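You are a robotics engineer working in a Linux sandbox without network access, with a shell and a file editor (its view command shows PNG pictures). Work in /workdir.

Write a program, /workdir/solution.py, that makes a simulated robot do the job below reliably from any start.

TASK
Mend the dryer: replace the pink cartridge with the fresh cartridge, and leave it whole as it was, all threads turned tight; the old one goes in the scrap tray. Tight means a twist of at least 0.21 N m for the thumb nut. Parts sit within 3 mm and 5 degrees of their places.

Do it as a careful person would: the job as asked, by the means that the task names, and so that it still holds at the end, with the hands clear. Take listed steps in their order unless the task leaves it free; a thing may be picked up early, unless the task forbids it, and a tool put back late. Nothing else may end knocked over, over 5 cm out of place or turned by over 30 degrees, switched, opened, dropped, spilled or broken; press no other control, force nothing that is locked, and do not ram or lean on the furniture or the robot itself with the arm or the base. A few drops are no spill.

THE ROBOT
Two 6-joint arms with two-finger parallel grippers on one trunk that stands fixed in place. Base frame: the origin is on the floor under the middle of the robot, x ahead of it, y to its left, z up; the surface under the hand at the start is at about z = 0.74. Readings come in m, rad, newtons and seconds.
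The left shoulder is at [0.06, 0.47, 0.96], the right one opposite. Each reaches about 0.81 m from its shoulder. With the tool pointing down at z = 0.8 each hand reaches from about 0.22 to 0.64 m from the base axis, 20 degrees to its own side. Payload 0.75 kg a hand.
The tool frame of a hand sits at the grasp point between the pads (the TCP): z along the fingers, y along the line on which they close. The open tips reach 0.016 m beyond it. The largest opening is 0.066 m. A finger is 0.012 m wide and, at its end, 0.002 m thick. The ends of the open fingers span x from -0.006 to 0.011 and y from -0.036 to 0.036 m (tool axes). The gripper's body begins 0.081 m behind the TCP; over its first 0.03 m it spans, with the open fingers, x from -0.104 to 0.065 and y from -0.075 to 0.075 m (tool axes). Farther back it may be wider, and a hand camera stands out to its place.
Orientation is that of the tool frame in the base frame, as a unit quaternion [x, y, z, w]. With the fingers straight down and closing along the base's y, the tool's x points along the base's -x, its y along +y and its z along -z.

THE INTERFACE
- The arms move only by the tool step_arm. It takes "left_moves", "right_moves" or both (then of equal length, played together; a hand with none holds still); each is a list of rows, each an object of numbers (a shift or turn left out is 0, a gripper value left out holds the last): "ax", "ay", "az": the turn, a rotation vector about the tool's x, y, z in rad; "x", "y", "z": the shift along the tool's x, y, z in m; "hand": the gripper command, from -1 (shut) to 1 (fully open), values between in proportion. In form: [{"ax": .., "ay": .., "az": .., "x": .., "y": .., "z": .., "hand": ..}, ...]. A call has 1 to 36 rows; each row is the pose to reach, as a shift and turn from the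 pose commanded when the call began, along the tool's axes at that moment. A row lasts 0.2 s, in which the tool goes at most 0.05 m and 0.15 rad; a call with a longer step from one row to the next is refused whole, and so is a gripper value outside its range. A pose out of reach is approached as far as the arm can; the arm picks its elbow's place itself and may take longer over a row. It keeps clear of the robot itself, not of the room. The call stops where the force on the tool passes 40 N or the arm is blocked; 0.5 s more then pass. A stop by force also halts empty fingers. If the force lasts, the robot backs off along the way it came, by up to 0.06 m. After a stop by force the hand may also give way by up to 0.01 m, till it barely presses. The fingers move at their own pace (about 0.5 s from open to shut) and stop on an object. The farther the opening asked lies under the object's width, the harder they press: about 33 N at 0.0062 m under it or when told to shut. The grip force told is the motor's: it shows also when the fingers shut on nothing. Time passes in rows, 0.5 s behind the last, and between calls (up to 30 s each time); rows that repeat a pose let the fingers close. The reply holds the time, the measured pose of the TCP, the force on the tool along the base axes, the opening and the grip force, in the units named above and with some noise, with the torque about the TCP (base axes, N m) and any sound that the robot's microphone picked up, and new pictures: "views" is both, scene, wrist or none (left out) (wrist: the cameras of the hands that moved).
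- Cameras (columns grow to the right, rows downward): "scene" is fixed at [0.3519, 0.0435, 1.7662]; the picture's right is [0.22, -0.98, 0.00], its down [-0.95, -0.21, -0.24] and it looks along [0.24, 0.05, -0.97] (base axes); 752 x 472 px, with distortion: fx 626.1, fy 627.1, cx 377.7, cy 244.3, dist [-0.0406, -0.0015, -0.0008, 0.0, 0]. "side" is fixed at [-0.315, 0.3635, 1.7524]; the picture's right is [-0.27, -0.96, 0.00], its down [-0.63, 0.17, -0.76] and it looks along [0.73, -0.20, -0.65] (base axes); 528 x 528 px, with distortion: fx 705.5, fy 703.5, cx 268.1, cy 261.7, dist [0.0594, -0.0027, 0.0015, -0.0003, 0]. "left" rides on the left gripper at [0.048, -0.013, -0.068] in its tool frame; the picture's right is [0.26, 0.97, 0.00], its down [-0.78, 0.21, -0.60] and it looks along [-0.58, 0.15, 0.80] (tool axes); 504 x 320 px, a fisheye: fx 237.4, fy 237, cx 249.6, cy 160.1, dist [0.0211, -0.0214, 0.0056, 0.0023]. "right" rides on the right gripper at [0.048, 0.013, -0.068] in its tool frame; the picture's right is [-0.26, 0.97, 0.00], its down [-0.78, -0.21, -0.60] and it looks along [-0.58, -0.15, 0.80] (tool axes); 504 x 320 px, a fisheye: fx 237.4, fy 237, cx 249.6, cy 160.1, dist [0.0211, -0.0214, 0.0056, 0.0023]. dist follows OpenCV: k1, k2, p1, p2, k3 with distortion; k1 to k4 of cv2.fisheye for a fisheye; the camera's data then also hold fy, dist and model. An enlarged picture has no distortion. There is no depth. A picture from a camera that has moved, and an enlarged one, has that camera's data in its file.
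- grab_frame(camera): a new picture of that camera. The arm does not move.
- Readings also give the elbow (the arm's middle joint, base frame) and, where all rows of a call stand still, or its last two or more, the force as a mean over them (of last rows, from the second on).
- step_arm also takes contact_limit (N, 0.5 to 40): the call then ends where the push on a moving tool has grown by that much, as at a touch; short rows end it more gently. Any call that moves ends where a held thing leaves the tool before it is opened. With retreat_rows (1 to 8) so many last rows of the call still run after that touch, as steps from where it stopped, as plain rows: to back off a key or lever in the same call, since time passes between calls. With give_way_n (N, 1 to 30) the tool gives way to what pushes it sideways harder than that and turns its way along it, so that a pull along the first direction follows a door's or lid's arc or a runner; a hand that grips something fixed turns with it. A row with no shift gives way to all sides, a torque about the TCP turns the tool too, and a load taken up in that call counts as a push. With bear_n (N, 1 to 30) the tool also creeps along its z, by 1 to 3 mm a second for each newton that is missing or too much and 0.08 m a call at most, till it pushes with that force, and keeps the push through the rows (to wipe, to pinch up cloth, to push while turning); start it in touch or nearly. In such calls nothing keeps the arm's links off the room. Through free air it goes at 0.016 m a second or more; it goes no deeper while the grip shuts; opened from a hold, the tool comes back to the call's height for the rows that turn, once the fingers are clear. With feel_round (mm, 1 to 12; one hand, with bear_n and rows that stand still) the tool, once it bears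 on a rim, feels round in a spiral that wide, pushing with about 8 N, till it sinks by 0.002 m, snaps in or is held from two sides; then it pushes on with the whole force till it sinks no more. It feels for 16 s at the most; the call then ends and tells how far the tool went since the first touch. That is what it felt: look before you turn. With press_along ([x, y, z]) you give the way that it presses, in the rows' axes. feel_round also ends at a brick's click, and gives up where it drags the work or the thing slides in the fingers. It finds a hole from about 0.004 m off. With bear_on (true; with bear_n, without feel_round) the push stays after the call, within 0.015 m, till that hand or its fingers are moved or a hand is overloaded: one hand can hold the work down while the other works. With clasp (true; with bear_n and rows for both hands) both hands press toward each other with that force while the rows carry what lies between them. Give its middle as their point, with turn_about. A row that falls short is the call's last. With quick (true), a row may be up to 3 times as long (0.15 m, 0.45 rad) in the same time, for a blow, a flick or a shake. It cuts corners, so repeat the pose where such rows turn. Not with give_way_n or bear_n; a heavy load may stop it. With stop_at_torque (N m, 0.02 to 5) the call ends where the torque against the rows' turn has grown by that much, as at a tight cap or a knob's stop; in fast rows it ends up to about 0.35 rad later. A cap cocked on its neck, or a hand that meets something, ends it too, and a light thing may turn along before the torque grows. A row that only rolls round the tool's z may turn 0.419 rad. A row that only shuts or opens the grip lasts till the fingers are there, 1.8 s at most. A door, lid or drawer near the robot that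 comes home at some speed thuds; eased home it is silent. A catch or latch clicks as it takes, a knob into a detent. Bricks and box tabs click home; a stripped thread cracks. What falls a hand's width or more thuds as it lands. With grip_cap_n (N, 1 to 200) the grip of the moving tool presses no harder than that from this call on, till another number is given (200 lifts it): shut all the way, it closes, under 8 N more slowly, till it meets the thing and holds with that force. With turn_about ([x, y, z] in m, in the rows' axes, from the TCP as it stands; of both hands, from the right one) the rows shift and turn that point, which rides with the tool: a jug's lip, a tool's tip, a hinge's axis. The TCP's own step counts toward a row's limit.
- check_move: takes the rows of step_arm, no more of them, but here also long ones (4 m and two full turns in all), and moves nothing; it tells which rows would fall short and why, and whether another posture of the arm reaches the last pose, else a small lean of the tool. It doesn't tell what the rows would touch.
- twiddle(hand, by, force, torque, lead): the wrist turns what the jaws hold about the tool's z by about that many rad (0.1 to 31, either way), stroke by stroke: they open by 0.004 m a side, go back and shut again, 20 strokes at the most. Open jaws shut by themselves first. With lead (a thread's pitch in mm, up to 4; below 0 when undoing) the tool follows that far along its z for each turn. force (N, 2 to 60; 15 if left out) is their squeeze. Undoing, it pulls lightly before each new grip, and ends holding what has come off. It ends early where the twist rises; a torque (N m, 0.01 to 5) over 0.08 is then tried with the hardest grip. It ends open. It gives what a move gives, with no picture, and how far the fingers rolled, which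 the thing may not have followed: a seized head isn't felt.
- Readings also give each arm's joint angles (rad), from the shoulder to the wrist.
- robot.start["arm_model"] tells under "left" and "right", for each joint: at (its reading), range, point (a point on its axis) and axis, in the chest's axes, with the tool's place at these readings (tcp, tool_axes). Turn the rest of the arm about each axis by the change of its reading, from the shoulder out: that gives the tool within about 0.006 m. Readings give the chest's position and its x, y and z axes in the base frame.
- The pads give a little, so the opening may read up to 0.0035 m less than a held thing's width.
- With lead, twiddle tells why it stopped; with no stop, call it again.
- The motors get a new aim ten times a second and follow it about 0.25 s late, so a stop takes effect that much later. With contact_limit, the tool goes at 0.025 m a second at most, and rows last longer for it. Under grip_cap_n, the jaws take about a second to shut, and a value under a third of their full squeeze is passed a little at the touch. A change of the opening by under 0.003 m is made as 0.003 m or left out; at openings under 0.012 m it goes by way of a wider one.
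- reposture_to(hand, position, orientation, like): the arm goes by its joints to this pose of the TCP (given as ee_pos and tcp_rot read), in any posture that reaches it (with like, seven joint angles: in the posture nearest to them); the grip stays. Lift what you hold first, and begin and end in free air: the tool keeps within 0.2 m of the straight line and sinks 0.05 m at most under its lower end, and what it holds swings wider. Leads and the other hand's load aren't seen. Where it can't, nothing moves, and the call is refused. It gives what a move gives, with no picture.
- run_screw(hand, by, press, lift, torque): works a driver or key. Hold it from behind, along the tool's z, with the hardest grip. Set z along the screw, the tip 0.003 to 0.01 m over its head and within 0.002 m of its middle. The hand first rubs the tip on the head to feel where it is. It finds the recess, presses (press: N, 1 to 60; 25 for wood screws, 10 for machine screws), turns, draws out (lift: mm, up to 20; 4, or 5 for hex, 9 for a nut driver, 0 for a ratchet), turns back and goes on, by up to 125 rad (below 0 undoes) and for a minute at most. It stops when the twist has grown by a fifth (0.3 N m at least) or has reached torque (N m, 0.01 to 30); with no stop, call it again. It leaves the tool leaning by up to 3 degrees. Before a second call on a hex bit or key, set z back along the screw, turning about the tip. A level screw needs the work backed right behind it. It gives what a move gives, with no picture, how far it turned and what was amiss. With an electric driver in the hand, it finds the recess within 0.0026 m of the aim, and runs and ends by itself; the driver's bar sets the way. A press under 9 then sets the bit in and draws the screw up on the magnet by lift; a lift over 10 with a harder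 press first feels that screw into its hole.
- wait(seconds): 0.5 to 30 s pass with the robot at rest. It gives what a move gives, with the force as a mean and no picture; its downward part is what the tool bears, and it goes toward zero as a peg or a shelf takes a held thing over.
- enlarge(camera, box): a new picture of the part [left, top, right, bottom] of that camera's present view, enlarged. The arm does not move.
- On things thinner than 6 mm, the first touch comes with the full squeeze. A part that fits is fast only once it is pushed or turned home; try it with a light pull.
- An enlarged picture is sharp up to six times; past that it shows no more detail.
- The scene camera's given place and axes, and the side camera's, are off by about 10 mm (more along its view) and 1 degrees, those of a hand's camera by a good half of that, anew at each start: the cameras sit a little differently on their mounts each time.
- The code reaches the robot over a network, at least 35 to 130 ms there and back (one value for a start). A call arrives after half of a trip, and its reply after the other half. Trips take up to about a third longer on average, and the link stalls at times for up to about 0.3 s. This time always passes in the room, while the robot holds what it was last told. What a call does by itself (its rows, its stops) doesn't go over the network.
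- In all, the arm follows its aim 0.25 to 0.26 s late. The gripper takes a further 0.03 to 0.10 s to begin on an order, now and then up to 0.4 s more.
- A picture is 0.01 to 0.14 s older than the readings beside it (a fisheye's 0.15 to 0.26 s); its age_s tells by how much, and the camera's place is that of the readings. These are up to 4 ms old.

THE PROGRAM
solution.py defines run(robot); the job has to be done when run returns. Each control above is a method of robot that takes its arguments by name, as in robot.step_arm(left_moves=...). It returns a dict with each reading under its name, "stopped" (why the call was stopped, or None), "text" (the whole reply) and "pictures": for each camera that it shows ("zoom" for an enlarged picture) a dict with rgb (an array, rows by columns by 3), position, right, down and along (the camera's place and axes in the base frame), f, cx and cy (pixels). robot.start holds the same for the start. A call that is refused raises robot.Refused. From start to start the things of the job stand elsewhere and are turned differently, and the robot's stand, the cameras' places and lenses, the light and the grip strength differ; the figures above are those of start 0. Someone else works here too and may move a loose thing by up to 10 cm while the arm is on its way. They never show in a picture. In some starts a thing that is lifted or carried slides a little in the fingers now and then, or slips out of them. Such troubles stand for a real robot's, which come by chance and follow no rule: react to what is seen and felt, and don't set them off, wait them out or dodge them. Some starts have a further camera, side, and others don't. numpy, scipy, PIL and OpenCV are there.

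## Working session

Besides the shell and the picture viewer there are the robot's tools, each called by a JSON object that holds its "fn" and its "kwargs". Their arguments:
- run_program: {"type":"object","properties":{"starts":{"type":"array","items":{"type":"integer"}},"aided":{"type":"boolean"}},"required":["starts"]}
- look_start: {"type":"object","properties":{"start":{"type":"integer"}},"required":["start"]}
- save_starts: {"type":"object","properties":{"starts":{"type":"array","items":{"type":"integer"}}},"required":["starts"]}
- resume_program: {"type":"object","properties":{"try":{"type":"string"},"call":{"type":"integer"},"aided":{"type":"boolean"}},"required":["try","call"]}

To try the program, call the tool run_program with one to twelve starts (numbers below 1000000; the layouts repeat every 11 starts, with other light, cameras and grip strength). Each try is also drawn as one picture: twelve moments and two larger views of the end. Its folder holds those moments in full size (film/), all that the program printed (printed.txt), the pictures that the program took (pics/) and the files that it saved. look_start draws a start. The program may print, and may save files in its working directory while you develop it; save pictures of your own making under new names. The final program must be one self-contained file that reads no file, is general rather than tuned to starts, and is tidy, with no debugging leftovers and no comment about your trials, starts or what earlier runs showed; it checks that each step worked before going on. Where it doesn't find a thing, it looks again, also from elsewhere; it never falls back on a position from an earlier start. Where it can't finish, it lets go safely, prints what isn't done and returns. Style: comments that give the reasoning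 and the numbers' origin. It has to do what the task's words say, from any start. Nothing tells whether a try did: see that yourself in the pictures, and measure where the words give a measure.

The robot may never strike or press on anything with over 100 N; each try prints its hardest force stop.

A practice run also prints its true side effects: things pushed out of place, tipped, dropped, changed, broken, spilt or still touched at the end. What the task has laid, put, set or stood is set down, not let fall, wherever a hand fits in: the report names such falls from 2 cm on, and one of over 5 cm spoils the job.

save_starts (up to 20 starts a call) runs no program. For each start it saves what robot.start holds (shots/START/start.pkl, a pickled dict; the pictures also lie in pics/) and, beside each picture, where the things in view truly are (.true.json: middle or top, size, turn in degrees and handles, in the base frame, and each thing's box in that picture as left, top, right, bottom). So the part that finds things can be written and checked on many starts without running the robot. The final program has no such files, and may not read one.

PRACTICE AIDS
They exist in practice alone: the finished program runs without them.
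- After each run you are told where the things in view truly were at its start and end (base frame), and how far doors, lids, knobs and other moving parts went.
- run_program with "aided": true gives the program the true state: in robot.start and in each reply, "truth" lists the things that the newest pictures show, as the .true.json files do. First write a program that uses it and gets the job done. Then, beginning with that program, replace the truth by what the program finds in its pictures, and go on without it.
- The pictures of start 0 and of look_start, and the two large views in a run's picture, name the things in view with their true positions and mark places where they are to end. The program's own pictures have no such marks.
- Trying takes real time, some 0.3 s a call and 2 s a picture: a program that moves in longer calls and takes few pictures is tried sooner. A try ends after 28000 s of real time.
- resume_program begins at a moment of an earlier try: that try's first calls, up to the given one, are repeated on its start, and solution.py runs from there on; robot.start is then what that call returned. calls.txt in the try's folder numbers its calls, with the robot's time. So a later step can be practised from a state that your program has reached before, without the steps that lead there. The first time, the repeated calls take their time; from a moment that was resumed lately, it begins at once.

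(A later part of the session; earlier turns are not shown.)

```bash
cd /workdir; cat src/f_plan.py
```

```text
# ---------------------------------------------------------------- choosing grips, places and paths

def tool_axes(heading, lean=0.0):
    """Fingers down and leaning toward the heading, the camera on the other side."""
    return turn(UP * heading) @ turn([0, np.pi - lean, 0])


def backed(tool, distance):
    return moved(tool, -distance * tool[:3, 2])


def nominal_hold(part, lean):
    """A part's pose in the tool frame when it is pinched in the middle of the finger tips.
    The upright nut is held on the tool's axis instead, so that the wrist alone can turn it.
    A fallen part is taken up to 4 mm nearer the hand, to keep the tips off the table."""
    pinch = (0 if part.upper is NUT and lean == 0 else 0.003, 0, 0.013)
    height = part.grip + 0.004 * np.cos(lean) * part.fallen
    return frame(None, pinch) @ inv(frame(tool_axes(0, lean), UP * height))


def gripper_points(hand, gap):
    """Points all over the gripper, some 20 mm apart, in the tool frame.  Its body is a cross whose spans
    the robot's description gives; the widths of the fingers and of the cross's arms were measured in pictures."""
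    def grid(*axes):
        return np.array(list(itertools.product(*axes)))

    def box(*spans):
        points = grid(*(np.linspace(a, b, int((b - a) / 20) + 2) for a, b in spans))
        return points[((points == points.min(0)) | (points == points.max(0))).any(1)]

    finger = np.vstack(np.linspace(grid((-2, 3, 8), (0, 2), [16]), grid((-26, 0, 26), (6, 36), [-48]), 6))
    finger += (0, 500 * gap, 0)
    rail, far_arm = box((-31, 31), (-75, 75), (-100, -62)), box((-115, -40), (-27, 27), (-146, -95))
    camera = box((35, 65), (-15, 15), (-115, -57)) + (0, 1000 * hand.eye[1, 3], 0)
    wrist = lathe([(45, z) for z in range(-240, -120, 19)], sides=14).points
    return np.vstack([np.vstack([finger, finger * (1, -1, 1), rail, far_arm, camera]) / 1000, wrist])


Place = namedtuple("Place", "kind pose")  # kind: "rod", "tray", "table", or "fallen" for all else
Posture = namedtuple("Posture", "cost tool")
Grip = namedtuple("Grip", "cost hand lean hold source")
Leg = namedtuple("Leg", "cost grip place")


class Bench:
    """What stands where, and how the hands can get at it."""

    OVER_ROD = ROD_TOP + 0.012  # a part's foot passes this high, so that a small slide does not snag it

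    def __init__(self, left, right):
        self.left, self.right = self.hands = left, right
        # Nut and lid tip upright by themselves from 68 and 80 degrees on, where their middles pass their rims.
        self.nut = Part("nut", NUT, NUT_UNDERSIDE, 0.1355, [(0.006, 0.0315), (0.0085, 0.0315)], (0, 90, 180), (45, 95))
        self.lid = Part("lid", LID, LID_UNDERSIDE, 0.108, [(0.02, 0.028), (0.01, 0.058)], (0, 90, 136, 180), (72, 136))
        self.jacket = Part("jacket", JACKET, JACKET_UNDERSIDE, 0.024, [(0.068, 0.056)])
        self.pink = Part("pink cartridge", CARTRIDGE, CARTRIDGE_UNDERSIDE, 0.031, [(0.054, 0.04)])
        self.fresh = Part("fresh cartridge", CARTRIDGE, CARTRIDGE_UNDERSIDE, 0.031, [(0.054, 0.04)])
        self.parts = [self.nut, self.lid, self.jacket, self.pink, self.fresh]
        self.survey = self.dryer = self.tray = None
        self.fixtures = TRUNK                                       # leaflet and walls follow
        self.foreign = self.clutter = np.zeros(Survey.CELLS, bool)  # unknown things, and those on the table

    def seat(self, part):
        return Place("rod", moved(self.dryer, UP * part.seat))

    def on_dryer(self, pose):
        """How far off the rod's axis a part's foot is, and how high."""
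        foot = pose[:3, 3] - self.dryer[:3, 3]
        return norm(foot[:2]), foot[2]

    def place_of(self, part):
        if part.on_rod:
            return Place("rod", part.pose)
        if (abs(apply(inv(self.tray), part.middle())[:2]) < (0.06, 0.055)).all():
            return Place("tray", part.pose)
        stands = part.pose[2, 2] > 0.99 and part.pose[2, 3] < TABLE_Z + 0.008
        return Place("table" if stands else "fallen", part.pose)

    def loose(self, but=None):
        """The parts that stand about, but for one and for what the hands hold."""
        return [part for part in self.parts if part.pose is not None and not part.lost
                and part not in (but, self.left.part, self.right.part)]

    def things(self, but=None, dryer=True):
        """The (pose, solid shape) of all that is known to stand about."""
        found = [(part.pose, part.hull) for part in self.loose(but) if dryer or not part.on_rod]
        found += [(self.dryer, DRYER_HULL)] * dryer + [(self.tray, TRAY_HULL), (np.eye(4), self.fixtures)]
        return [thing for thing in found if thing[0] is not None]

    @staticmethod
    def clearance(points, things):
        """The least distance from the things of a set of points, or of each of several sets."""
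        return np.min([piece.distance(apply(inv(pose), points)).min(-1) for pose, shape in things for piece in shape], 0)

    def headroom(self, points):
        """Likewise, the least height over the table.  Clutter counts as 85 mm high; goggles have 74."""
        floor = TABLE_Z + 0.085 * Survey.at(self.clutter, points)
        return (points[..., 2] - floor).min(-1)

    # ---- postures

    def joints_for(self, hand, tool):
        """The joints for a tool pose, with the elbow up and the wrist not flipped."""
        out = tool[:3, 3] - 0.2 * tool[:3, 2] - hand.chain.shoulder  # the wrist is 0.2 m behind the TCP
        waist = hand.chain.waist_way * np.arctan2(out[1], out[0])
        pitch = np.clip(angle_between(tool[:3, 2], out * (1, 1, 0)) - 0.4, 0.5, 1.6)
        joints = np.array([waist, 0.6, 1.3, 0.0, pitch, 0.0])
        unrolled = hand.chain.pose(joints)
        rest = swing(tool[:3, 2], unrolled[:3, 2]) @ tool[:3, :3]
        joints[5] = np.clip(hand.chain.roll_way * turn_vector(unrolled[:3, :3].T @ rest)[2], -3, 3)
        return hand.joints_for(tool, joints)

    def strain(self, hand, tool):
        """How awkward a tool pose is: a shoulder near its stop, a nearly straight elbow or wrist,
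        a twisted forearm, a long roll."""
        if norm(tool[:3, 3] - 0.2 * tool[:3, 2] - hand.chain.shoulder) > 0.61:  # upper arm and forearm
            return np.inf
        joints = self.joints_for(hand, tool)
        miss = untwist(inv(tool) @ hand.pose_at(joints))
        _, shoulder, elbow, forearm, wrist, roll = joints
        if norm(miss[:3]) > 0.002 or norm(miss[3:]) > 0.02 or wrist < 0.25 or abs(forearm) > 1.7 or abs(roll) > 2.9:
            return np.inf
        return (25 * max(0, shoulder - 1.1) + 3 * max(0, 0.75 - elbow) + 3 * max(0, 0.5 - wrist)
                + 0.2 * abs(forearm) + 0.15 * abs(roll))

    def opening(self, part):
        """Wide, so that the camera sees the part; less so round a fallen one, which may lie against something."""
        return min(0.066, part.width + (0.026 if part.pose[2, 2] > 0.99 else 0.014))

    def standoff(self, part):
        """How far back along the tool the finger tips are 20 mm clear of a part."""
        return 0.023 + (part.height - part.grip if part.pose[2, 2] > 0.9 else part.radius + 0.01)

    def lift(self, part, place):
        """How far a part rises to be clear of its place.  In a new posture the height is up to 20 mm unsure."""
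        if place.kind == "rod":
            return self.dryer[2, 3] + self.OVER_ROD - place.pose[2, 3]
        return 0.055 if place.kind == "tray" else 0.028

    def posture(self, hand, part, hold, place):
        """The best way round for a hand to hold a part at a place, or None."""
        axis, foot = place.pose[:3, 2], place.pose[:3, 3]
        across = np.cross(UP, foot - hand.chain.shoulder if abs(axis[2]) > 0.9 else axis)
        across = np.cross(axis, np.cross(across, axis))
        across /= norm(across)
        start = frame(np.column_stack([np.cross(across, axis), across, axis]), foot)
        pads = hold[1, :2]
        things = self.things(part, dryer=place.kind != "rod")
        points = gripper_points(hand, self.opening(part))
        floor = min(TABLE_Z, apply(place.pose, part.skin)[:, 2].min())
        best = Posture(np.inf, None)
        for spin in np.radians(sorted(range(-165, 181, 15), key=abs)):
            tool = start @ frame(turn(UP * (spin + np.arctan2(pads[0], pads[1])))) @ inv(hold)
            slant = angle_between(tool[:3, 2], -UP)
            cost = 0.75 * slant + 4 * max(0, slant - 0.8) + 2 * abs(tool[2, 1])  # best from above, pads upright
            cost += 6 * sum((abs(untwist(inv(tool) @ bad)) < np.repeat((0.08, 0.3), 3)).all() for bad in hand.shunned)
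            if slant > 1.1 or cost >= best.cost or cost + self.strain(hand, tool) >= best.cost:
                continue
            poses = [tool, moved(tool, UP * self.lift(part, place)), backed(tool, self.standoff(part))]
            swept = np.vstack([apply(pose, points) for pose in poses])
            gap = self.clearance(swept, things)
            if gap < 0 or apply(tool, points)[:, 2].min() < floor + 0.001:
                continue
            cost += max(self.strain(hand, pose) for pose in poses)
            cost += 50 * max(0, 0.03 - gap) + 1000 * max(0, 0.009 - gap) + 12 * (self.headroom(swept) < -0.005)
            if cost < best.cost:
                best = Posture(cost, tool)
            if best.cost < 0.15 * abs(spin):  # no farther roll can do better
                break
        return None if best.tool is None else best

    # ---- who takes a part where

    def grips(self, part, source, for_rod):
        """The ways to take a part from a place, the straighter ones first.  On the rod the tool stays
        nearly upright, or its camera would not see the dryer.  A part that lies over is taken aslant,
        so that a swing of the hand from one side to the other rights it."""
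        sources = [source]
        if source.kind == "rod" or for_rod:
            leans = [0] if part is self.nut else [0, 5, 10]
        elif source.pose[2, 2] > 0.99:
            leans = [0, 15, 25, 30, 35, 40, 45, 55]
        else:
            leans = [sign * lean for lean in (0, 20, 35, 42, 48, 55, 70, 90, 105, 122, 130, 150, 180)
                     for sign in (1, -1)][1:-1]
            if part.either_end:
                sources.append(Place(source.kind, source.pose @ twist([0, 0, part.height, np.pi, 0, 0])))
        for lean, hand, source in itertools.product(np.radians(leans), self.hands, sources):
            hold = nominal_hold(part, lean)
            if take := self.posture(hand, part, hold, source):
                yield Grip(take.cost + 0.3 * (hand is self.right), hand, lean, hold, source)

    def leg(self, part, grips, targets):
        """The best way to carry a part to one of the targets in one go, or None."""
        best = None
        for grip in grips:
            if best and best.cost <= 1.5 * abs(grip.lean):
                break
            for rank, target in enumerate(targets):
                price = grip.cost + 0.5 * (rank > 0)
                give = (not best or price < best.cost) and self.posture(grip.hand, part, grip.hold, target)
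                if give and (not best or price + give.cost < best.cost):
                    best = Leg(price + give.cost, grip, target)
        return best

    def direct(self, part, source, targets):
        return self.leg(part, self.grips(part, source, targets[0].kind == "rod"), targets)

    def tray_places(self):
        """The middle, and a spot toward each shoulder that leaves a cartridge 15 mm to the walls."""
        spots = [np.zeros(3)]
        for hand in (self.left, self.right):
            toward = apply(inv(self.tray), hand.chain.shoulder) * (1, 1, 0)
            spots.append(toward / abs(toward).max() * 0.02)
        return [Place("tray", standing(apply(self.tray, spot) + UP * TRAY_FLOOR)) for spot in spots]

    def free_spots(self, part):
        """Spots of bare table with their price, the handiest first and each 30 mm from those before."""
        spots = np.array([(x, y, TABLE_Z) for x in np.arange(0.26, 0.8, 0.02) for y in np.arange(-0.5, 0.8, 0.02)])

        def apart(position):
            return norm((spots - position)[:, :2], axis=1)

        room = Survey.at(self.survey.room, spots)
        off_clutter = Survey.at(Survey.depth(~self.clutter), spots)
        nearest = np.min([apart(other.middle()) for other in self.loose(part)]
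                         + [apart(self.dryer[:3, 3]), apart(self.tray[:3, 3]) - 0.05], 0)
        target = self.targets(part)[0]
        cost = apart(part.middle()) + apart(target.pose[:3, 3])
        cost += 8 * (0.13 - nearest).clip(0) + 4 * (0.08 - room).clip(0) + 6 * (0.35 - spots[:, 0]).clip(0)
        cost += 4 * (0.16 - off_clutter).clip(0)  # the gripper's body needs that much
        if target.kind == "rod" and part is not self.fresh:  # keep out of the cartridges' way
            cost += sum(2 * (0.25 - apart(busy[:3, 3])).clip(0) for busy in (self.tray, self.fresh.pose))
        if target.kind == "rod" or part.on_rod:  # upright, a hand gets 0.59 m from its shoulder
            cost[np.minimum(*(apart(hand.chain.shoulder) for hand in self.hands)) > 0.58] = np.inf
        cost[(nearest < 0.085) | (room < part.radius + 0.025)] = np.inf
        while np.isfinite(cost).any():
            spot, price = spots[cost.argmin()], cost.min()
            cost[apart(spot) < 0.03] = np.inf
            yield spot, price

    def stopover(self, part, grips):
        """A leg to a spot of bare table from which the part can go on to where it belongs, or None."""
        found = []
        for spot, price in itertools.islice(self.free_spots(part), 60):
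            place = Place("table", standing(spot))
            there = self.leg(part, grips, [place])
            if there and (onward := self.direct(part, place, self.targets(part))):
                found.append(there._replace(cost=there.cost + onward.cost + 4 * price))
            if len(found) == 3:
                break
        return min(found, key=lambda leg: leg.cost, default=None)

    def tumble(self, part, grips):
        """A leg that turns a fallen part as far as one swing of the hand can, or None.  The part then
        tips upright by itself, or lies so that the next swing will right it; at worst it only gets more room."""
        spots = [spot for spot, _ in itertools.islice(self.free_spots(part), 12)]
        now = angle_between(part.pose[:3, 2], UP)
        tilts = [np.pi / 2] if part.either_end else [stage for stage in part.stages if stage < now - 0.2] + [now]
        for tilt, spot, heading in itertools.product(tilts, spots, np.arange(8) * np.pi / 4):
            place = Place("fallen", part.resting(spot, tilt, heading))
            there = self.leg(part, grips, [place])
            onward = Place("table", part.resting(spot, max([0] + [s for s in part.stages if s < tilt - 0.2]), heading))
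            if there and (tilt < 1.5 or self.direct(part, place, [onward])):
                return there
        return None

    def targets(self, part):
        return self.tray_places() if part is self.pink else [self.seat(part)]

    def aside(self, part, grips):
        """A leg that ends on the table."""
        leg = self.stopover(part, grips) or part.fallen and self.tumble(part, grips)
        if not leg:
            raise Trouble(f"no hand can take the {part.name} where it has to go")
        return leg

    def plan(self, part, goal):
        """The next leg of a part's way to the "table", the "tray" or the "rod"."""
        source = self.place_of(part)
        return (goal != "table" and self.direct(part, source, self.targets(part))
                or self.aside(part, list(self.grips(part, source, False))))

    # ---- paths

    def travel(self, hand, goal):
        """Takes the hand to a pose by the lowest path that keeps 30 mm from everything, or less where
        its ends have less.  It also keeps the elbow bent, since a straight one reads friction as a blow."""
        hand.error = hand.nearest_fix(self.joints_for(hand, goal))[0]
        end, start = self.joints_for(hand, goal), hand.pose
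        points = gripper_points(hand, hand.gap)
        if hand.part:
            points = np.vstack([points, apply(hand.hold, hand.part.skin[::3])])
        things = self.things()

        def spare(path):
            poses = np.array([hand.pose_at(joints) for joints in path])
            swept = np.array([apply(pose, points) for pose in poses])
            room = np.minimum(self.clearance(swept, things), self.headroom(swept) + 0.008)
            wanted = np.min([room[k] - 0.002 + 0.2 * norm(poses[:, :3, 3] - poses[k, :3, 3], axis=1) for k in (0, -1)], 0)
            if room.min() < min(0.004, wanted.min()):
                return -np.inf
            bend = path[:, 2].min() - min(0.62, path[0, 2], path[-1, 2]) + 0.03
            return min((room - wanted.clip(max=0.03)).min(), 0.1 * bend)

        def by_joints(a, b):
            count = int(max(abs(b - a).sum() / 0.1, abs(b - a)[:3].sum() * 0.7 / 0.025)) + 1
            return list(np.linspace(a, b, count + 1)[1:])

        sideways = np.cross(UP, goal[:3, 3] - start[:3, 3])
        sideways /= max(norm(sideways), 1e-6)
        best = (-np.inf, None)
        for rise, detour in itertools.product((0, 0.025, 0.05, 0.09, 0.13, 0.18), (0, 0.07, -0.07, 0.14, -0.14)):
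            height = max(start[2, 3], goal[2, 3]) + rise
            up = [hand.joints] + hand.straight(hand.joints, moved(start, UP * (height - start[2, 3])), 0.02)
            down = ([end] + hand.straight(end, moved(goal, UP * (height - goal[2, 3])), 0.02))[::-1]
            middle = (up[-1] + down[0]) / 2
            if detour:
                middle = hand.joints_for(moved(hand.pose_at(middle), detour * sideways), middle)
            corners = up + [middle] + down
            path = [joints for a, b in zip(corners, corners[1:]) for joints in by_joints(a, b)]
            best = max(best, (spare(np.array([hand.joints] + path)), path), key=lambda option: option[0])
            if best[0] >= 0:
                break
        if best[1] is None:
            raise Trouble(f"there is no clear path for the {hand.side} hand")
        hand.follow(hand.thinned(best[1]))

    def hover(self, hand, heading=0.5):
        """Takes the hand above the leaflet's top.  As it stands, this parks it close to its shoulder and
        swung to the left: that takes the left hand off the work and the right one away from the wall."""
        position = hand.chain.shoulder + (0.3 * np.cos(heading), 0.3 * np.sin(heading), 0.11)
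        if norm(hand.pose[:3, 3] - position) > 0.04:
            self.travel(hand, frame(tool_axes(heading), position))
```

```bash
cd /workdir; cat src/c_vision.py src/d_arm.py
```

```text
# ---------------------------------------------------------------- laying a shape over a picture

Outline = namedtuple("Outline", "points normals inks")
Fit = namedtuple("Fit", "pose spread score")  # pose: of the shape in the camera's frame
# Scores: a bare table gets 0.1, a shiny or clear part in poor light 0.25, and most things 0.4 to 0.7.
SEEN, CLEAR, SURE = 0.2, 0.3, 0.4
COARSE, FINE = (8, 4, 2, 1, 0.7), (2, 1, 0.7)


class View:
    """An enlarged picture, which is free of distortion."""

    def __init__(self, picture, pose=None):
        self.rgb = picture["rgb"].astype(np.float32)
        self.size = np.array(self.rgb.shape[1::-1])
        self.f, self.centre = picture["f"], np.array([picture["cx"], picture["cy"]])
        axes = np.column_stack([picture["right"], picture["down"], picture["along"]])
        self.pose = frame(Rotation.from_matrix(axes).as_matrix(), picture["position"]) if pose is None else pose
        # Divided by the brightness around it, an edge counts the same in light and shade;
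        # the 30 grey levels keep the grain of black areas from counting as edges.
        light = cv2.GaussianBlur(self.rgb.mean(2), (0, 0), 25)[..., None] + 30
        self.sharp = cv2.GaussianBlur(self.rgb, (0, 0), 0.8) / light
        self.soft = cv2.GaussianBlur(self.sharp, (0, 0), 2.0)

    def project(self, points):
        return self.f * points[..., :2] / points[..., 2:] + self.centre

    def warmth(self, points):
        """Red less blue at points of the camera's frame, as a share of the picture's brightness."""
        red, _, blue = sample(self.rgb, self.project(points[None]))[0].T
        return (red - blue) / (np.median(self.rgb[::4, ::4, 1]) + 30)

    def ray(self, pixels):
        flat = (np.asarray(pixels, float) - self.centre) / self.f
        return np.concatenate([flat, np.ones_like(flat[..., :1])], -1)


def sample(image, pixels):
    pixels = pixels.astype(np.float32)
    return cv2.remap(image, pixels[..., 0], pixels[..., 1], cv2.INTER_LINEAR, borderMode=cv2.BORDER_REPLICATE)


def outline(view, shape, pose, blockers, spacing=5.0):
    """Points along the visible rims of a shape, with the outward direction in the picture.
    Blockers are (pose, shape) pairs, in the camera's frame too, that may stand in front."""
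    found = [np.zeros((0, 8))]
    for piece in shape:
        corners = apply(pose, piece.points)
        if piece.ink is None or corners[:, 2].min() < 0.01:
            continue
        if piece.faces is None and abs(corners[0] @ pose[:3, 2]) < 0.2 * norm(corners[0]):
            continue  # seen edge on, a face only repeats the solid's outline
        pixels = view.project(corners)
        first = cv2.convexHull(pixels.astype(np.float32), returnPoints=False)[:, 0]
        second = np.roll(first, -1)
        sides = pixels[second] - pixels[first]
        ends = np.r_[0, np.cumsum(norm(sides, axis=1))]
        along = np.arange(spacing / 2, ends[-1], spacing)
        side = np.searchsorted(ends, along) - 1
        a, b, length = first[side], second[side], np.diff(ends)[side]
        share = (along - ends[side]) / length
        share = share * corners[a, 2] / (share * corners[a, 2] + (1 - share) * corners[b, 2])
        points = piece.points[a] + share[:, None] * (piece.points[b] - piece.points[a])
        at = view.project(apply(pose, points))
        seen = ((at > 3) & (at < view.size - 4)).all(1) & ~(piece.cut[a] & piece.cut[b])
        normals = np.c_[sides[side, 1], -sides[side, 0]] / length[:, None]
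        found.append(np.c_[points, normals, np.tile(piece.ink, (len(points), 1))][seen])
    found = np.vstack(found)
    # A shape's own pieces are shrunk so as not to hide their rims; others are grown for safety.
    for where, pieces, slack in [(pose, shape, 0.0003)] + [(*blocker, -0.001) for blocker in blockers]:
        to_blocker = inv(where)
        for piece in pieces:
            if piece.opaque:
                found = found[~piece.hides(apply(to_blocker @ pose, found[:, :3]), to_blocker[:3, 3], slack)]
    return Outline(found[:, :3], found[:, 3:5], found[:, 5:])


def contrast(inside, outside, inks):
    step = inside - outside
    inked = np.einsum("ijk,ik->ij", step, inks).clip(0)
    return np.where(inks.any(1)[:, None], inked, np.sqrt(np.einsum("ijk,ijk->ij", step, step)) / 1.5)


def edges_across(view, pixels, rim, reach):
    """For each point of a rim, the four best edges within reach px: offset and merit (0 to 1)."""
    offsets = np.arange(-reach - 1, reach + 1.01, 0.5)
    across = pixels[:, None] + rim.normals[:, None] * offsets[:, None]
    tangent = (rim.normals[:, ::-1] * (-1, 1))[:, None]
    colours = sum(sample(view.sharp, across + tangent * k) for k in (-1.5, 0, 1.5)) / 3
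    strength = contrast(colours[:, :-2], colours[:, 2:], rim.inks)
    before, here, after = strength[:, :-2], strength[:, 1:-1], strength[:, 2:]
    # A step of 5 % counts half: that is about twice the grain.
    merit = ((here >= after) & (here > before)) * here**2 / (here**2 + 0.05**2) * (1 + np.tanh(here / 0.3)) / 2
    peak = offsets[2:-2] + 0.25 * ((before - after) / np.minimum(before - 2 * here + after, -1e-6)).clip(-1, 1)
    best = np.argsort(-merit, axis=1)[:, :4]
    return np.take_along_axis(peak, best, 1), np.take_along_axis(merit, best, 1)


def slide(view, shape, pose, blockers, reach):
    """Slides the outline over the picture by up to reach px: the best (merit, pose)."""
    rim = outline(view, shape, pose, blockers, 7.0)
    if len(rim.points) < 12:
        return 0.0, pose
    rim = Outline(*(values[::len(values) // 120 + 1] for values in rim))
    pixels = view.project(apply(pose, rim.points))
    shifts = np.array(list(itertools.product(np.arange(-reach, reach + 1, 3.0), repeat=2)))
    at, out = pixels[:, None] + shifts, rim.normals[:, None] * 2.5
    merit = np.tanh(contrast(sample(view.soft, at - out), sample(view.soft, at + out), rim.inks) / 0.15).mean(0)
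    middle = pixels.mean(0)
    return merit.max(), frame(swing(view.ray(middle), view.ray(middle + shifts[merit.argmax()]))) @ pose


def snap(view, shape, pose, blockers, expected, doubt, widths):
    """Draws the outline onto the picture's edges, from each of the widths (px) in turn.
    The expected pose and its covariance settle whatever the edges leave open."""
    stiffness = inv(doubt)
    for width in widths:
        rim = outline(view, shape, pose, blockers)
        if len(rim.points) < 15:
            return Fit(pose, doubt, 0.0)
        points = apply(pose, rim.points)
        offsets, merit = edges_across(view, view.project(points), rim, 3 * width + 2)
        pull = np.c_[rim.normals, -(rim.normals * points[:, :2]).sum(1) / points[:, 2]] * view.f / points[:, 2:]
        pull = pull @ pose[:3, :3]
        slope = np.c_[pull, np.cross(rim.points, pull)]
        astray, step = untwist(inv(expected) @ pose), np.zeros(6)
        for narrowing in np.linspace(1.3, 0.8, 6):
            like = merit * np.exp(-0.5 * ((offsets - (slope @ step)[:, None]) / (width * narrowing))**2)
            weight = like / (like.sum(1, keepdims=True) + 0.1) / (1 + width**2 / 2)
            firmness = slope.T @ (slope * weight.sum(1)[:, None]) + stiffness
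            step = np.linalg.solve(firmness, slope.T @ (weight * offsets).sum(1) - stiffness @ astray)
        pose = pose @ twist(step)
    support = (merit * np.exp(-0.5 * (offsets - (slope @ step)[:, None])**2)).max(1)
    astray += step
    # The score is the share of the outline that lies on edges, less a little for straying
    # and a lot for straying by more than four deviations.
    strayed = astray @ stiffness @ astray
    return Fit(pose, inv(firmness), support.sum() / (len(support) + 5) - 0.004 * strayed - 0.015 * max(0, strayed - 16))


def collar_agrees(view, pose):
    """Whether the nut's brass collar shows at its foot and not at its top, as far as those are in sight.
    Brass has a warmth of 0.3 and more; the black knob stays under 0.15, even in warm light."""
    rings = lathe([(6.7, 1), (6.7, 18)]).points
    rings = rings[~NUT[1].hides(rings, inv(pose)[:3, 3], 0)]
    return np.mean((view.warmth(apply(pose, rings)) > 0.22) == (rings[:, 2] < 0.01)) > 0.65


def match(view, shape, expected, doubt, blockers=(), tries=8, reach=30):
    """The best fit from the expected pose and from poses scattered around it.  Rims that run side by side
    can catch each other's edges, so the best fit is then shaken, most where the picture holds it least."""
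    dice = np.random.default_rng(0)

    def scattered(pose, covariance):
        return pose @ twist(np.linalg.cholesky(covariance) @ dice.normal(size=6))

    def better(best, start, widths):
        fit = snap(view, shape, start, blockers, expected, doubt, widths)
        return fit if fit.score > best.score else best

    starts = [expected] + [scattered(expected, doubt) for _ in range(tries)]
    slid = sorted((slide(view, shape, start, blockers, reach) for start in starts), key=lambda s: -s[0])
    best = Fit(expected, doubt, 0.0)
    for start in [expected] + [pose for _, pose in slid[:5]]:
        best = better(best, start, COARSE)
        if tries:
            best = better(best, start, FINE)
    for shake in (20, 40, 10) * 5 * bool(tries):  # in deviations of the fit, which are some 0.2 px
        best = better(best, scattered(best.pose, inv(inv(best.spread) / shake**2 + inv(doubt))), FINE)
    return best


# ---------------------------------------------------------------- the arms

class Chain:
    """The six moving joints: waist, shoulder, elbow, forearm, wrist, roll."""

    def __init__(self, start, side):
        model = start["arm_model"][side]
        chest = frame(np.transpose(start["chest axes"]), start["chest position"])
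        self.used = norm(model["axis"], axis=1) > 0.5
        self.rest = np.array(model["at"])[self.used]
        self.axes = np.array(model["axis"])[self.used] @ chest[:3, :3].T
        self.axes /= norm(self.axes, axis=1)[:, None]
        self.pivots = apply(chest, np.array(model["point"])[self.used])
        self.shoulder = self.pivots[1]
        axes = Rotation.from_matrix(chest[:3, :3] @ np.transpose(model["tool_axes"])).as_matrix()
        self.tool = frame(axes, apply(chest, np.array(model["tcp"])))
        self.low, self.high = np.transpose(model["range"])[:, self.used]
        self.low[2] = 0.42     # the elbow is straight at 0.2, where the arm can't be steered
        self.high[1] -= 0.025  # the shoulder's command runs this far ahead of it, and has to stay in range
        self.waist_way, self.roll_way = np.sign([self.axes[0] @ UP, self.axes[5] @ self.tool[:3, 2]])  # the arms mirror

    def unfold(self, joints):
        """The tool's pose, and its shift and turn for a turn of each joint."""
        pose, axes, pivots = np.eye(4), [], []
        for axis, pivot, angle in zip(self.axes, self.pivots, joints - self.rest):
            axes.append(pose[:3, :3] @ axis)
            pivots.append(apply(pose, pivot))
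            rotation = turn(axis * angle)
            pose = pose @ frame(rotation, pivot - rotation @ pivot)
        pose = pose @ self.tool
        return pose, np.vstack([np.cross(axes, pose[:3, 3] - pivots).T, np.transpose(axes)])

    def pose(self, joints):
        return self.unfold(joints)[0]

    def solve(self, goal, joints):
        """The joints near the given ones that come closest to the goal.  A radian counts
        as only 0.1 m, so that at the end of its reach the tool leans before it falls short."""
        weights = np.array([1, 1, 1, 0.1, 0.1, 0.1])
        for _ in range(25):
            pose, slopes = self.unfold(joints)
            miss = weights * np.r_[goal[:3, 3] - pose[:3, 3], turn_vector(goal[:3, :3] @ pose[:3, :3].T)]
            slopes = slopes * weights[:, None]
            for _ in range(2):
                step = np.linalg.solve(slopes.T @ slopes + 1e-6 * np.eye(6), slopes.T @ miss)
                at_stop = ((joints <= self.low) & (step < 0)) | ((joints >= self.high) & (step > 0))
                slopes = slopes * ~at_stop
            joints = np.clip(joints + step / max(1, abs(step).max() / 0.5), self.low, self.high)
            if abs(step).max() < 1e-4:
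                break
        return joints


Sighting = namedtuple("Sighting", "score pose error doubt")


class Hand:
    """One arm with its gripper and camera.  All poses here are the best guess of true ones."""

    ROW = ("x", "y", "z", "ax", "ay", "az")
    UNKNOWN = spread(0.006, 0.006, 0.008, 0.05, 0.05, 0.05)  # the readings' error, as the description gives it

    def __init__(self, robot, side):
        self.robot, self.side = robot, side
        self.chain = Chain(robot.start, side)
        self.take_readings(robot.start)
        self.command = self.joints.copy()
        picture = robot.start["pictures"][side]
        self.lens = picture["f"], picture["cx"], picture["cy"]
        self.eye, self.eye_known = inv(self.read) @ View(picture).pose, False
        self.error = np.zeros(6)  # shift and turn about the TCP, base axes, from the read pose to the true one
        self.fixes = []           # (joints, error, its covariance) as the camera has found them
        self.shunned = []         # poses in which things went wrong; the hand is not planned into them again
        self.part = self.hold = None  # what is in the fingers, and its pose in the tool frame

    def take_readings(self, reply):
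        def reading(name):
            return np.array(reply[f"{self.side}_{name}"], float)
        # The joints' angles are rounded to 1 mrad; the position, told to 0.1 mm, refines them.
        joints = reading("joint angles")[self.chain.used]
        pose, slopes = self.chain.unfold(joints)
        self.joints = joints + np.linalg.pinv(slopes[:3]) @ (reading("ee_pos") - pose[:3, 3])
        self.read = self.chain.pose(self.joints)
        self.gap, self.torque = float(reading("finger_gap")), reading("ft_torque")
        self.borne = reading("ft_force")[2]  # friction alone makes this up to 5 N

    def slack(self):
        """A joint sticks until its command is this far ahead of it (measured by moving each one
        to and fro).  The shoulder's friction grows with the arm's weight on it, so with the reach."""
        reach = norm((self.read[:3, 3] - self.chain.shoulder)[:2])
        return np.array([4.0, 24 * reach, 7.0, 2.0, 3.0, 4.5]) / 1000

    # ---- where the hand truly is

    def corrected(self, read, error=None):
        error = self.error if error is None else error
        return frame(turn(error[3:]) @ read[:3, :3], read[:3, 3] + error[:3])

    @property
    def pose(self):
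        return self.corrected(self.read)

    @property
    def camera(self):
        return self.pose @ self.eye

    def pose_at(self, joints):
        return self.corrected(self.chain.pose(joints))

    def joints_for(self, goal, near):
        return self.chain.solve(self.corrected(goal, -self.error), near)

    def nearest_fix(self, joints):
        """The error found in the most similar posture, and how far it can be trusted in this one.
        The error changes by about 4 mm and 0.03 rad per radian of the joints, hardly with the roll."""
        if not self.fixes:
            return np.zeros(6), self.UNKNOWN
        apart = [norm((joints - fix[0]) * (1, 1, 1, 1, 1, 0.15)) for fix in self.fixes]
        index = np.argmin(apart - 0.01 * np.arange(len(apart)))  # the newer, the better
        shift, tilt = 0.0005 + 0.006 * min(apart[index], 1.2), 0.003 + 0.04 * min(apart[index], 1.2)
        return self.fixes[index][1], self.fixes[index][2] + spread(shift, shift, shift, tilt, tilt, tilt)

    # ---- seeing

    def look(self, half_width=0.5, below=0.0):
        """A picture from the top edge of the fisheye, which looks along the fingers, down to
        a little below its middle; both measures are in radians from that middle."""
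        self.take_readings(self.robot.wait(seconds=0.5))  # the picture is up to 0.26 s old
        self.check_hold(None)
        f, cx, cy = self.lens
        box = [cx - half_width * f, 0, cx + half_width * f, cy + below * f]
        return View(self.robot.enlarge(camera=self.side, box=[int(v) for v in box])["pictures"]["zoom"])

    def find_eye(self):
        """The camera sits some 5 mm off its told place; the fingers in its picture give the true one."""
        for gap in (0.066, 0.045, 0.03):
            self.open(gap)
            fit = match(self.look(0.6, 0.3), fingers(self.gap), inv(self.eye),
                        spread(0.006, 0.006, 0.006, 0.004, 0.004, 0.004), tries=12, reach=45)
            if fit.score > 0.5:
                self.eye, self.eye_known = inv(fit.pose), True
                return
        raise Trouble(f"the {self.side} camera does not make out its fingers")

    def in_the_way(self, others=()):
        """What may hide something from the camera: the fingers, their load, and other (pose, shape)s."""
        blockers = [(inv(self.eye), fingers(self.gap, whole=True))]
        if self.part:
            blockers.append((inv(self.eye) @ self.hold, self.part.hull))
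        return blockers + [(inv(self.camera) @ pose, shape) for pose, shape in others]

    def sight(self, view, shape, pose, doubt, others=(), anchor=None, **search):
        """Looks for a shape near a pose that is known up to the covariance doubt.  What the picture
        shows amiss is shared out between the thing and the hand by how unsure each one is.
        With an anchor, only the place of that point of the shape is trusted, not its tilt."""
        expected = inv(self.camera) @ pose
        effect = -carry_over(inv(pose) @ frame(None, self.pose[:3, 3]))
        own = self.nearest_fix(self.joints)[1]
        fit = match(view, shape, expected, doubt + effect @ own @ effect.T, self.in_the_way(others), **search)
        if fit.score < CLEAR:  # once more, as if the hand were as unsure as at the start
            unsure = own + self.UNKNOWN
            wider = match(view, shape, expected, doubt + effect @ unsure @ effect.T, self.in_the_way(others),
                          tries=32, reach=45)
            if wider.score > fit.score + 0.05:
                fit, own = wider, unsure
        both = doubt + effect @ own @ effect.T
        if anchor is not None:
            there = fit.pose @ frame(None, anchor)
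            fit = Fit(carried(fit.pose, there, frame(expected[:3, :3], there[:3, 3])), both, fit.score)
        pose = pose @ twist(doubt @ inv(both) @ untwist(inv(expected) @ fit.pose))
        tool = pose @ inv(fit.pose) @ inv(self.eye)
        gain = own @ effect.T @ inv(both)
        error = np.r_[tool[:3, 3] - self.read[:3, 3], turn_vector(tool[:3, :3] @ self.read[:3, :3].T)]
        return Sighting(fit.score, pose, error, own - gain @ (both - fit.spread) @ gain.T)

    def believe(self, sighting):
        self.error = sighting.error
        self.fixes.append((self.joints, sighting.error, sighting.doubt))

    # ---- moving

    def send(self, rows, **options):
        try:
            reply = self.robot.step_arm(**{f"{self.side}_moves": rows}, **options)
        except self.robot.Refused as refusal:
            raise Trouble(f"a move of the {self.side} arm was refused: {refusal}") from None
        self.take_readings(reply)
        if reply["stopped"]:
            self.command = self.joints.copy()  # after a stop the robot aims at where it is
        return reply["stopped"]

    def follow(self, path):
        """Goes through joint positions, each joint's command ahead by its slack.  What the arm
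        has stayed behind beyond that is sag, and is written off."""
        path = [joints for a, b in zip([self.joints] + path, path)
                for joints in np.linspace(a, b, int(self.rows_apart(self.chain.pose(a), self.chain.pose(b)) / 1.15) + 2)[1:]]
        for first in range(0, len(path), 20):
            slack = self.slack()
            self.command = self.joints + np.clip(self.command - self.joints, -slack, slack)
            origin, at, rows = inv(self.chain.pose(self.command)), self.joints, []
            for joints in path[first:first + 20]:
                moves = abs(joints - at) > 0.001  # the encoders count in steps of 1.5 mrad
                self.command = np.where(moves, joints + np.sign(joints - at) * slack, self.command)
                at = np.where(moves, joints, at)
                rows.append(dict(zip(self.ROW, untwist(origin @ self.chain.pose(self.command)).tolist())))
            self.check_hold(self.send(rows + rows[-1:]))

    def check_hold(self, stopped):
        if self.part and (self.gap < self.part.width - 0.008 or "left the tool" in (stopped or "")):
            part, self.part = self.part, None
            part.pose = self.pose @ self.hold
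            raise Trouble(f"the {part.name} slipped out")
        if stopped:
            self.shunned.append(self.pose)
            raise Trouble(f"the {self.side} arm was stopped: {stopped}")

    def straight(self, joints, goal, stride):
        """The joint positions along a straight line, stride m or 0.1 rad apart at most."""
        start = self.pose_at(joints)
        shift, rotation = goal[:3, 3] - start[:3, 3], turn_vector(goal[:3, :3] @ start[:3, :3].T)
        count = int(max(norm(shift) / stride, norm(rotation) / 0.1)) + 1
        path = [joints]
        for share in np.arange(1, count + 1) / count:
            between = frame(turn(rotation * share) @ start[:3, :3], start[:3, 3] + shift * share)
            path.append(self.joints_for(between, path[-1]))
        return path[1:]

    @staticmethod
    def rows_apart(a, b):
        """In rows of 0.03 m and 0.11 rad, which leaves room for the slack within the robot's limits."""
        step = untwist(inv(a) @ b)
        return max(norm(step[:3]) / 0.03, norm(step[3:]) / 0.11)

    def thinned(self, path):
        """Leaves out what positions it can."""
        poses, kept = [self.chain.pose(joints) for joints in path], []
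        last = self.read
        for joints, pose, following in zip(path, poses, poses[1:]):
            if self.rows_apart(last, following) > 1:
                kept.append(joints)
                last = pose
        return kept + path[-1:]

    def line(self, goal, stride=0.01):
        self.follow(self.straight(self.joints, goal, stride))

    def creep(self, shift, point, pressing=False):
        """Shifts a point of the tool frame by a few mm.  A turn of the aim comes out some 3 mrad wrong,
        which is 1 mm at the finger tips.  So the aim is only shifted, as far as it takes to drag
        the joints through their slack and along."""
        slack = self.slack()
        ahead = np.clip(self.command - self.joints, -slack, slack)
        if not pressing:  # in free air, a longer lead is more likely misjudged than real
            self.command += 0.3 * (self.joints + ahead - self.command)
        aim, slopes = self.chain.unfold(self.command)
        per_shift = np.linalg.pinv(slopes)[:, :3]
        effect = slopes[:3] + np.cross(slopes[3:].T, aim[:3, :3] @ point).T
        step = np.zeros(3)
        for _ in range(200):
            pull = ahead + per_shift @ step
            step += 0.2 * (shift - effect @ (pull - np.clip(pull, -slack, slack)))
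        self.command = self.chain.solve(moved(aim, step), self.command)
        self.check_hold(self.send([dict(zip(self.ROW, (step @ aim[:3, :3]).tolist()))] * 2))

    def miss(self, goal, point):
        return apply(goal, point) - apply(self.pose, point)

    def settle(self, goal, point=np.array([0, 0, 0.013]), within=0.0007):
        """Nudges the hand until a point of the tool frame, else the middle of the pads, is at its goal,
        or as near to it as the joints' stops allow."""
        goal = self.pose_at(self.joints_for(goal, self.joints))
        for attempt in range(7):
            if self.borne > 10:  # something bears the hand, and it would only drag on that
                goal = moved(goal, UP * (0.002 - self.miss(goal, point)[2]).clip(0))
            miss, askew = self.miss(goal, point), norm(turn_vector(goal[:3, :3] @ self.pose[:3, :3].T))
            if norm(miss) > 0.006 or askew > (0.04 if attempt else 0.02):
                self.line(goal)
            elif norm(miss[:2]) > within or abs(miss[2]) > 0.0015:
                self.creep(miss, point)
            else:
                return

    def relax(self):
        """Takes the push out of the arm by aiming at where it is."""
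        row = untwist(inv(self.chain.pose(self.command)) @ self.read)
        self.command = self.joints.copy()
        self.check_hold(self.send([dict(zip(self.ROW, row.tolist()))] * 2))

    def roll(self, angle, stride=0.4, **options):
        """Turns the tool about its z and nothing else; tells why it stopped, if it did."""
        count = int(abs(angle) / stride) + 1
        self.command[5] += angle * self.chain.roll_way
        return self.send([{"az": angle * (i + 1) / count} for i in range(count)], **options)

    def open(self, gap):
        self.part = self.hold = None
        if abs(gap - self.gap) > 0.002:
            self.send([{"hand": float(np.clip(gap / 0.033 - 1, -1, 1))}])

    def shut(self):
        self.send([{"hand": -1.0}])
```

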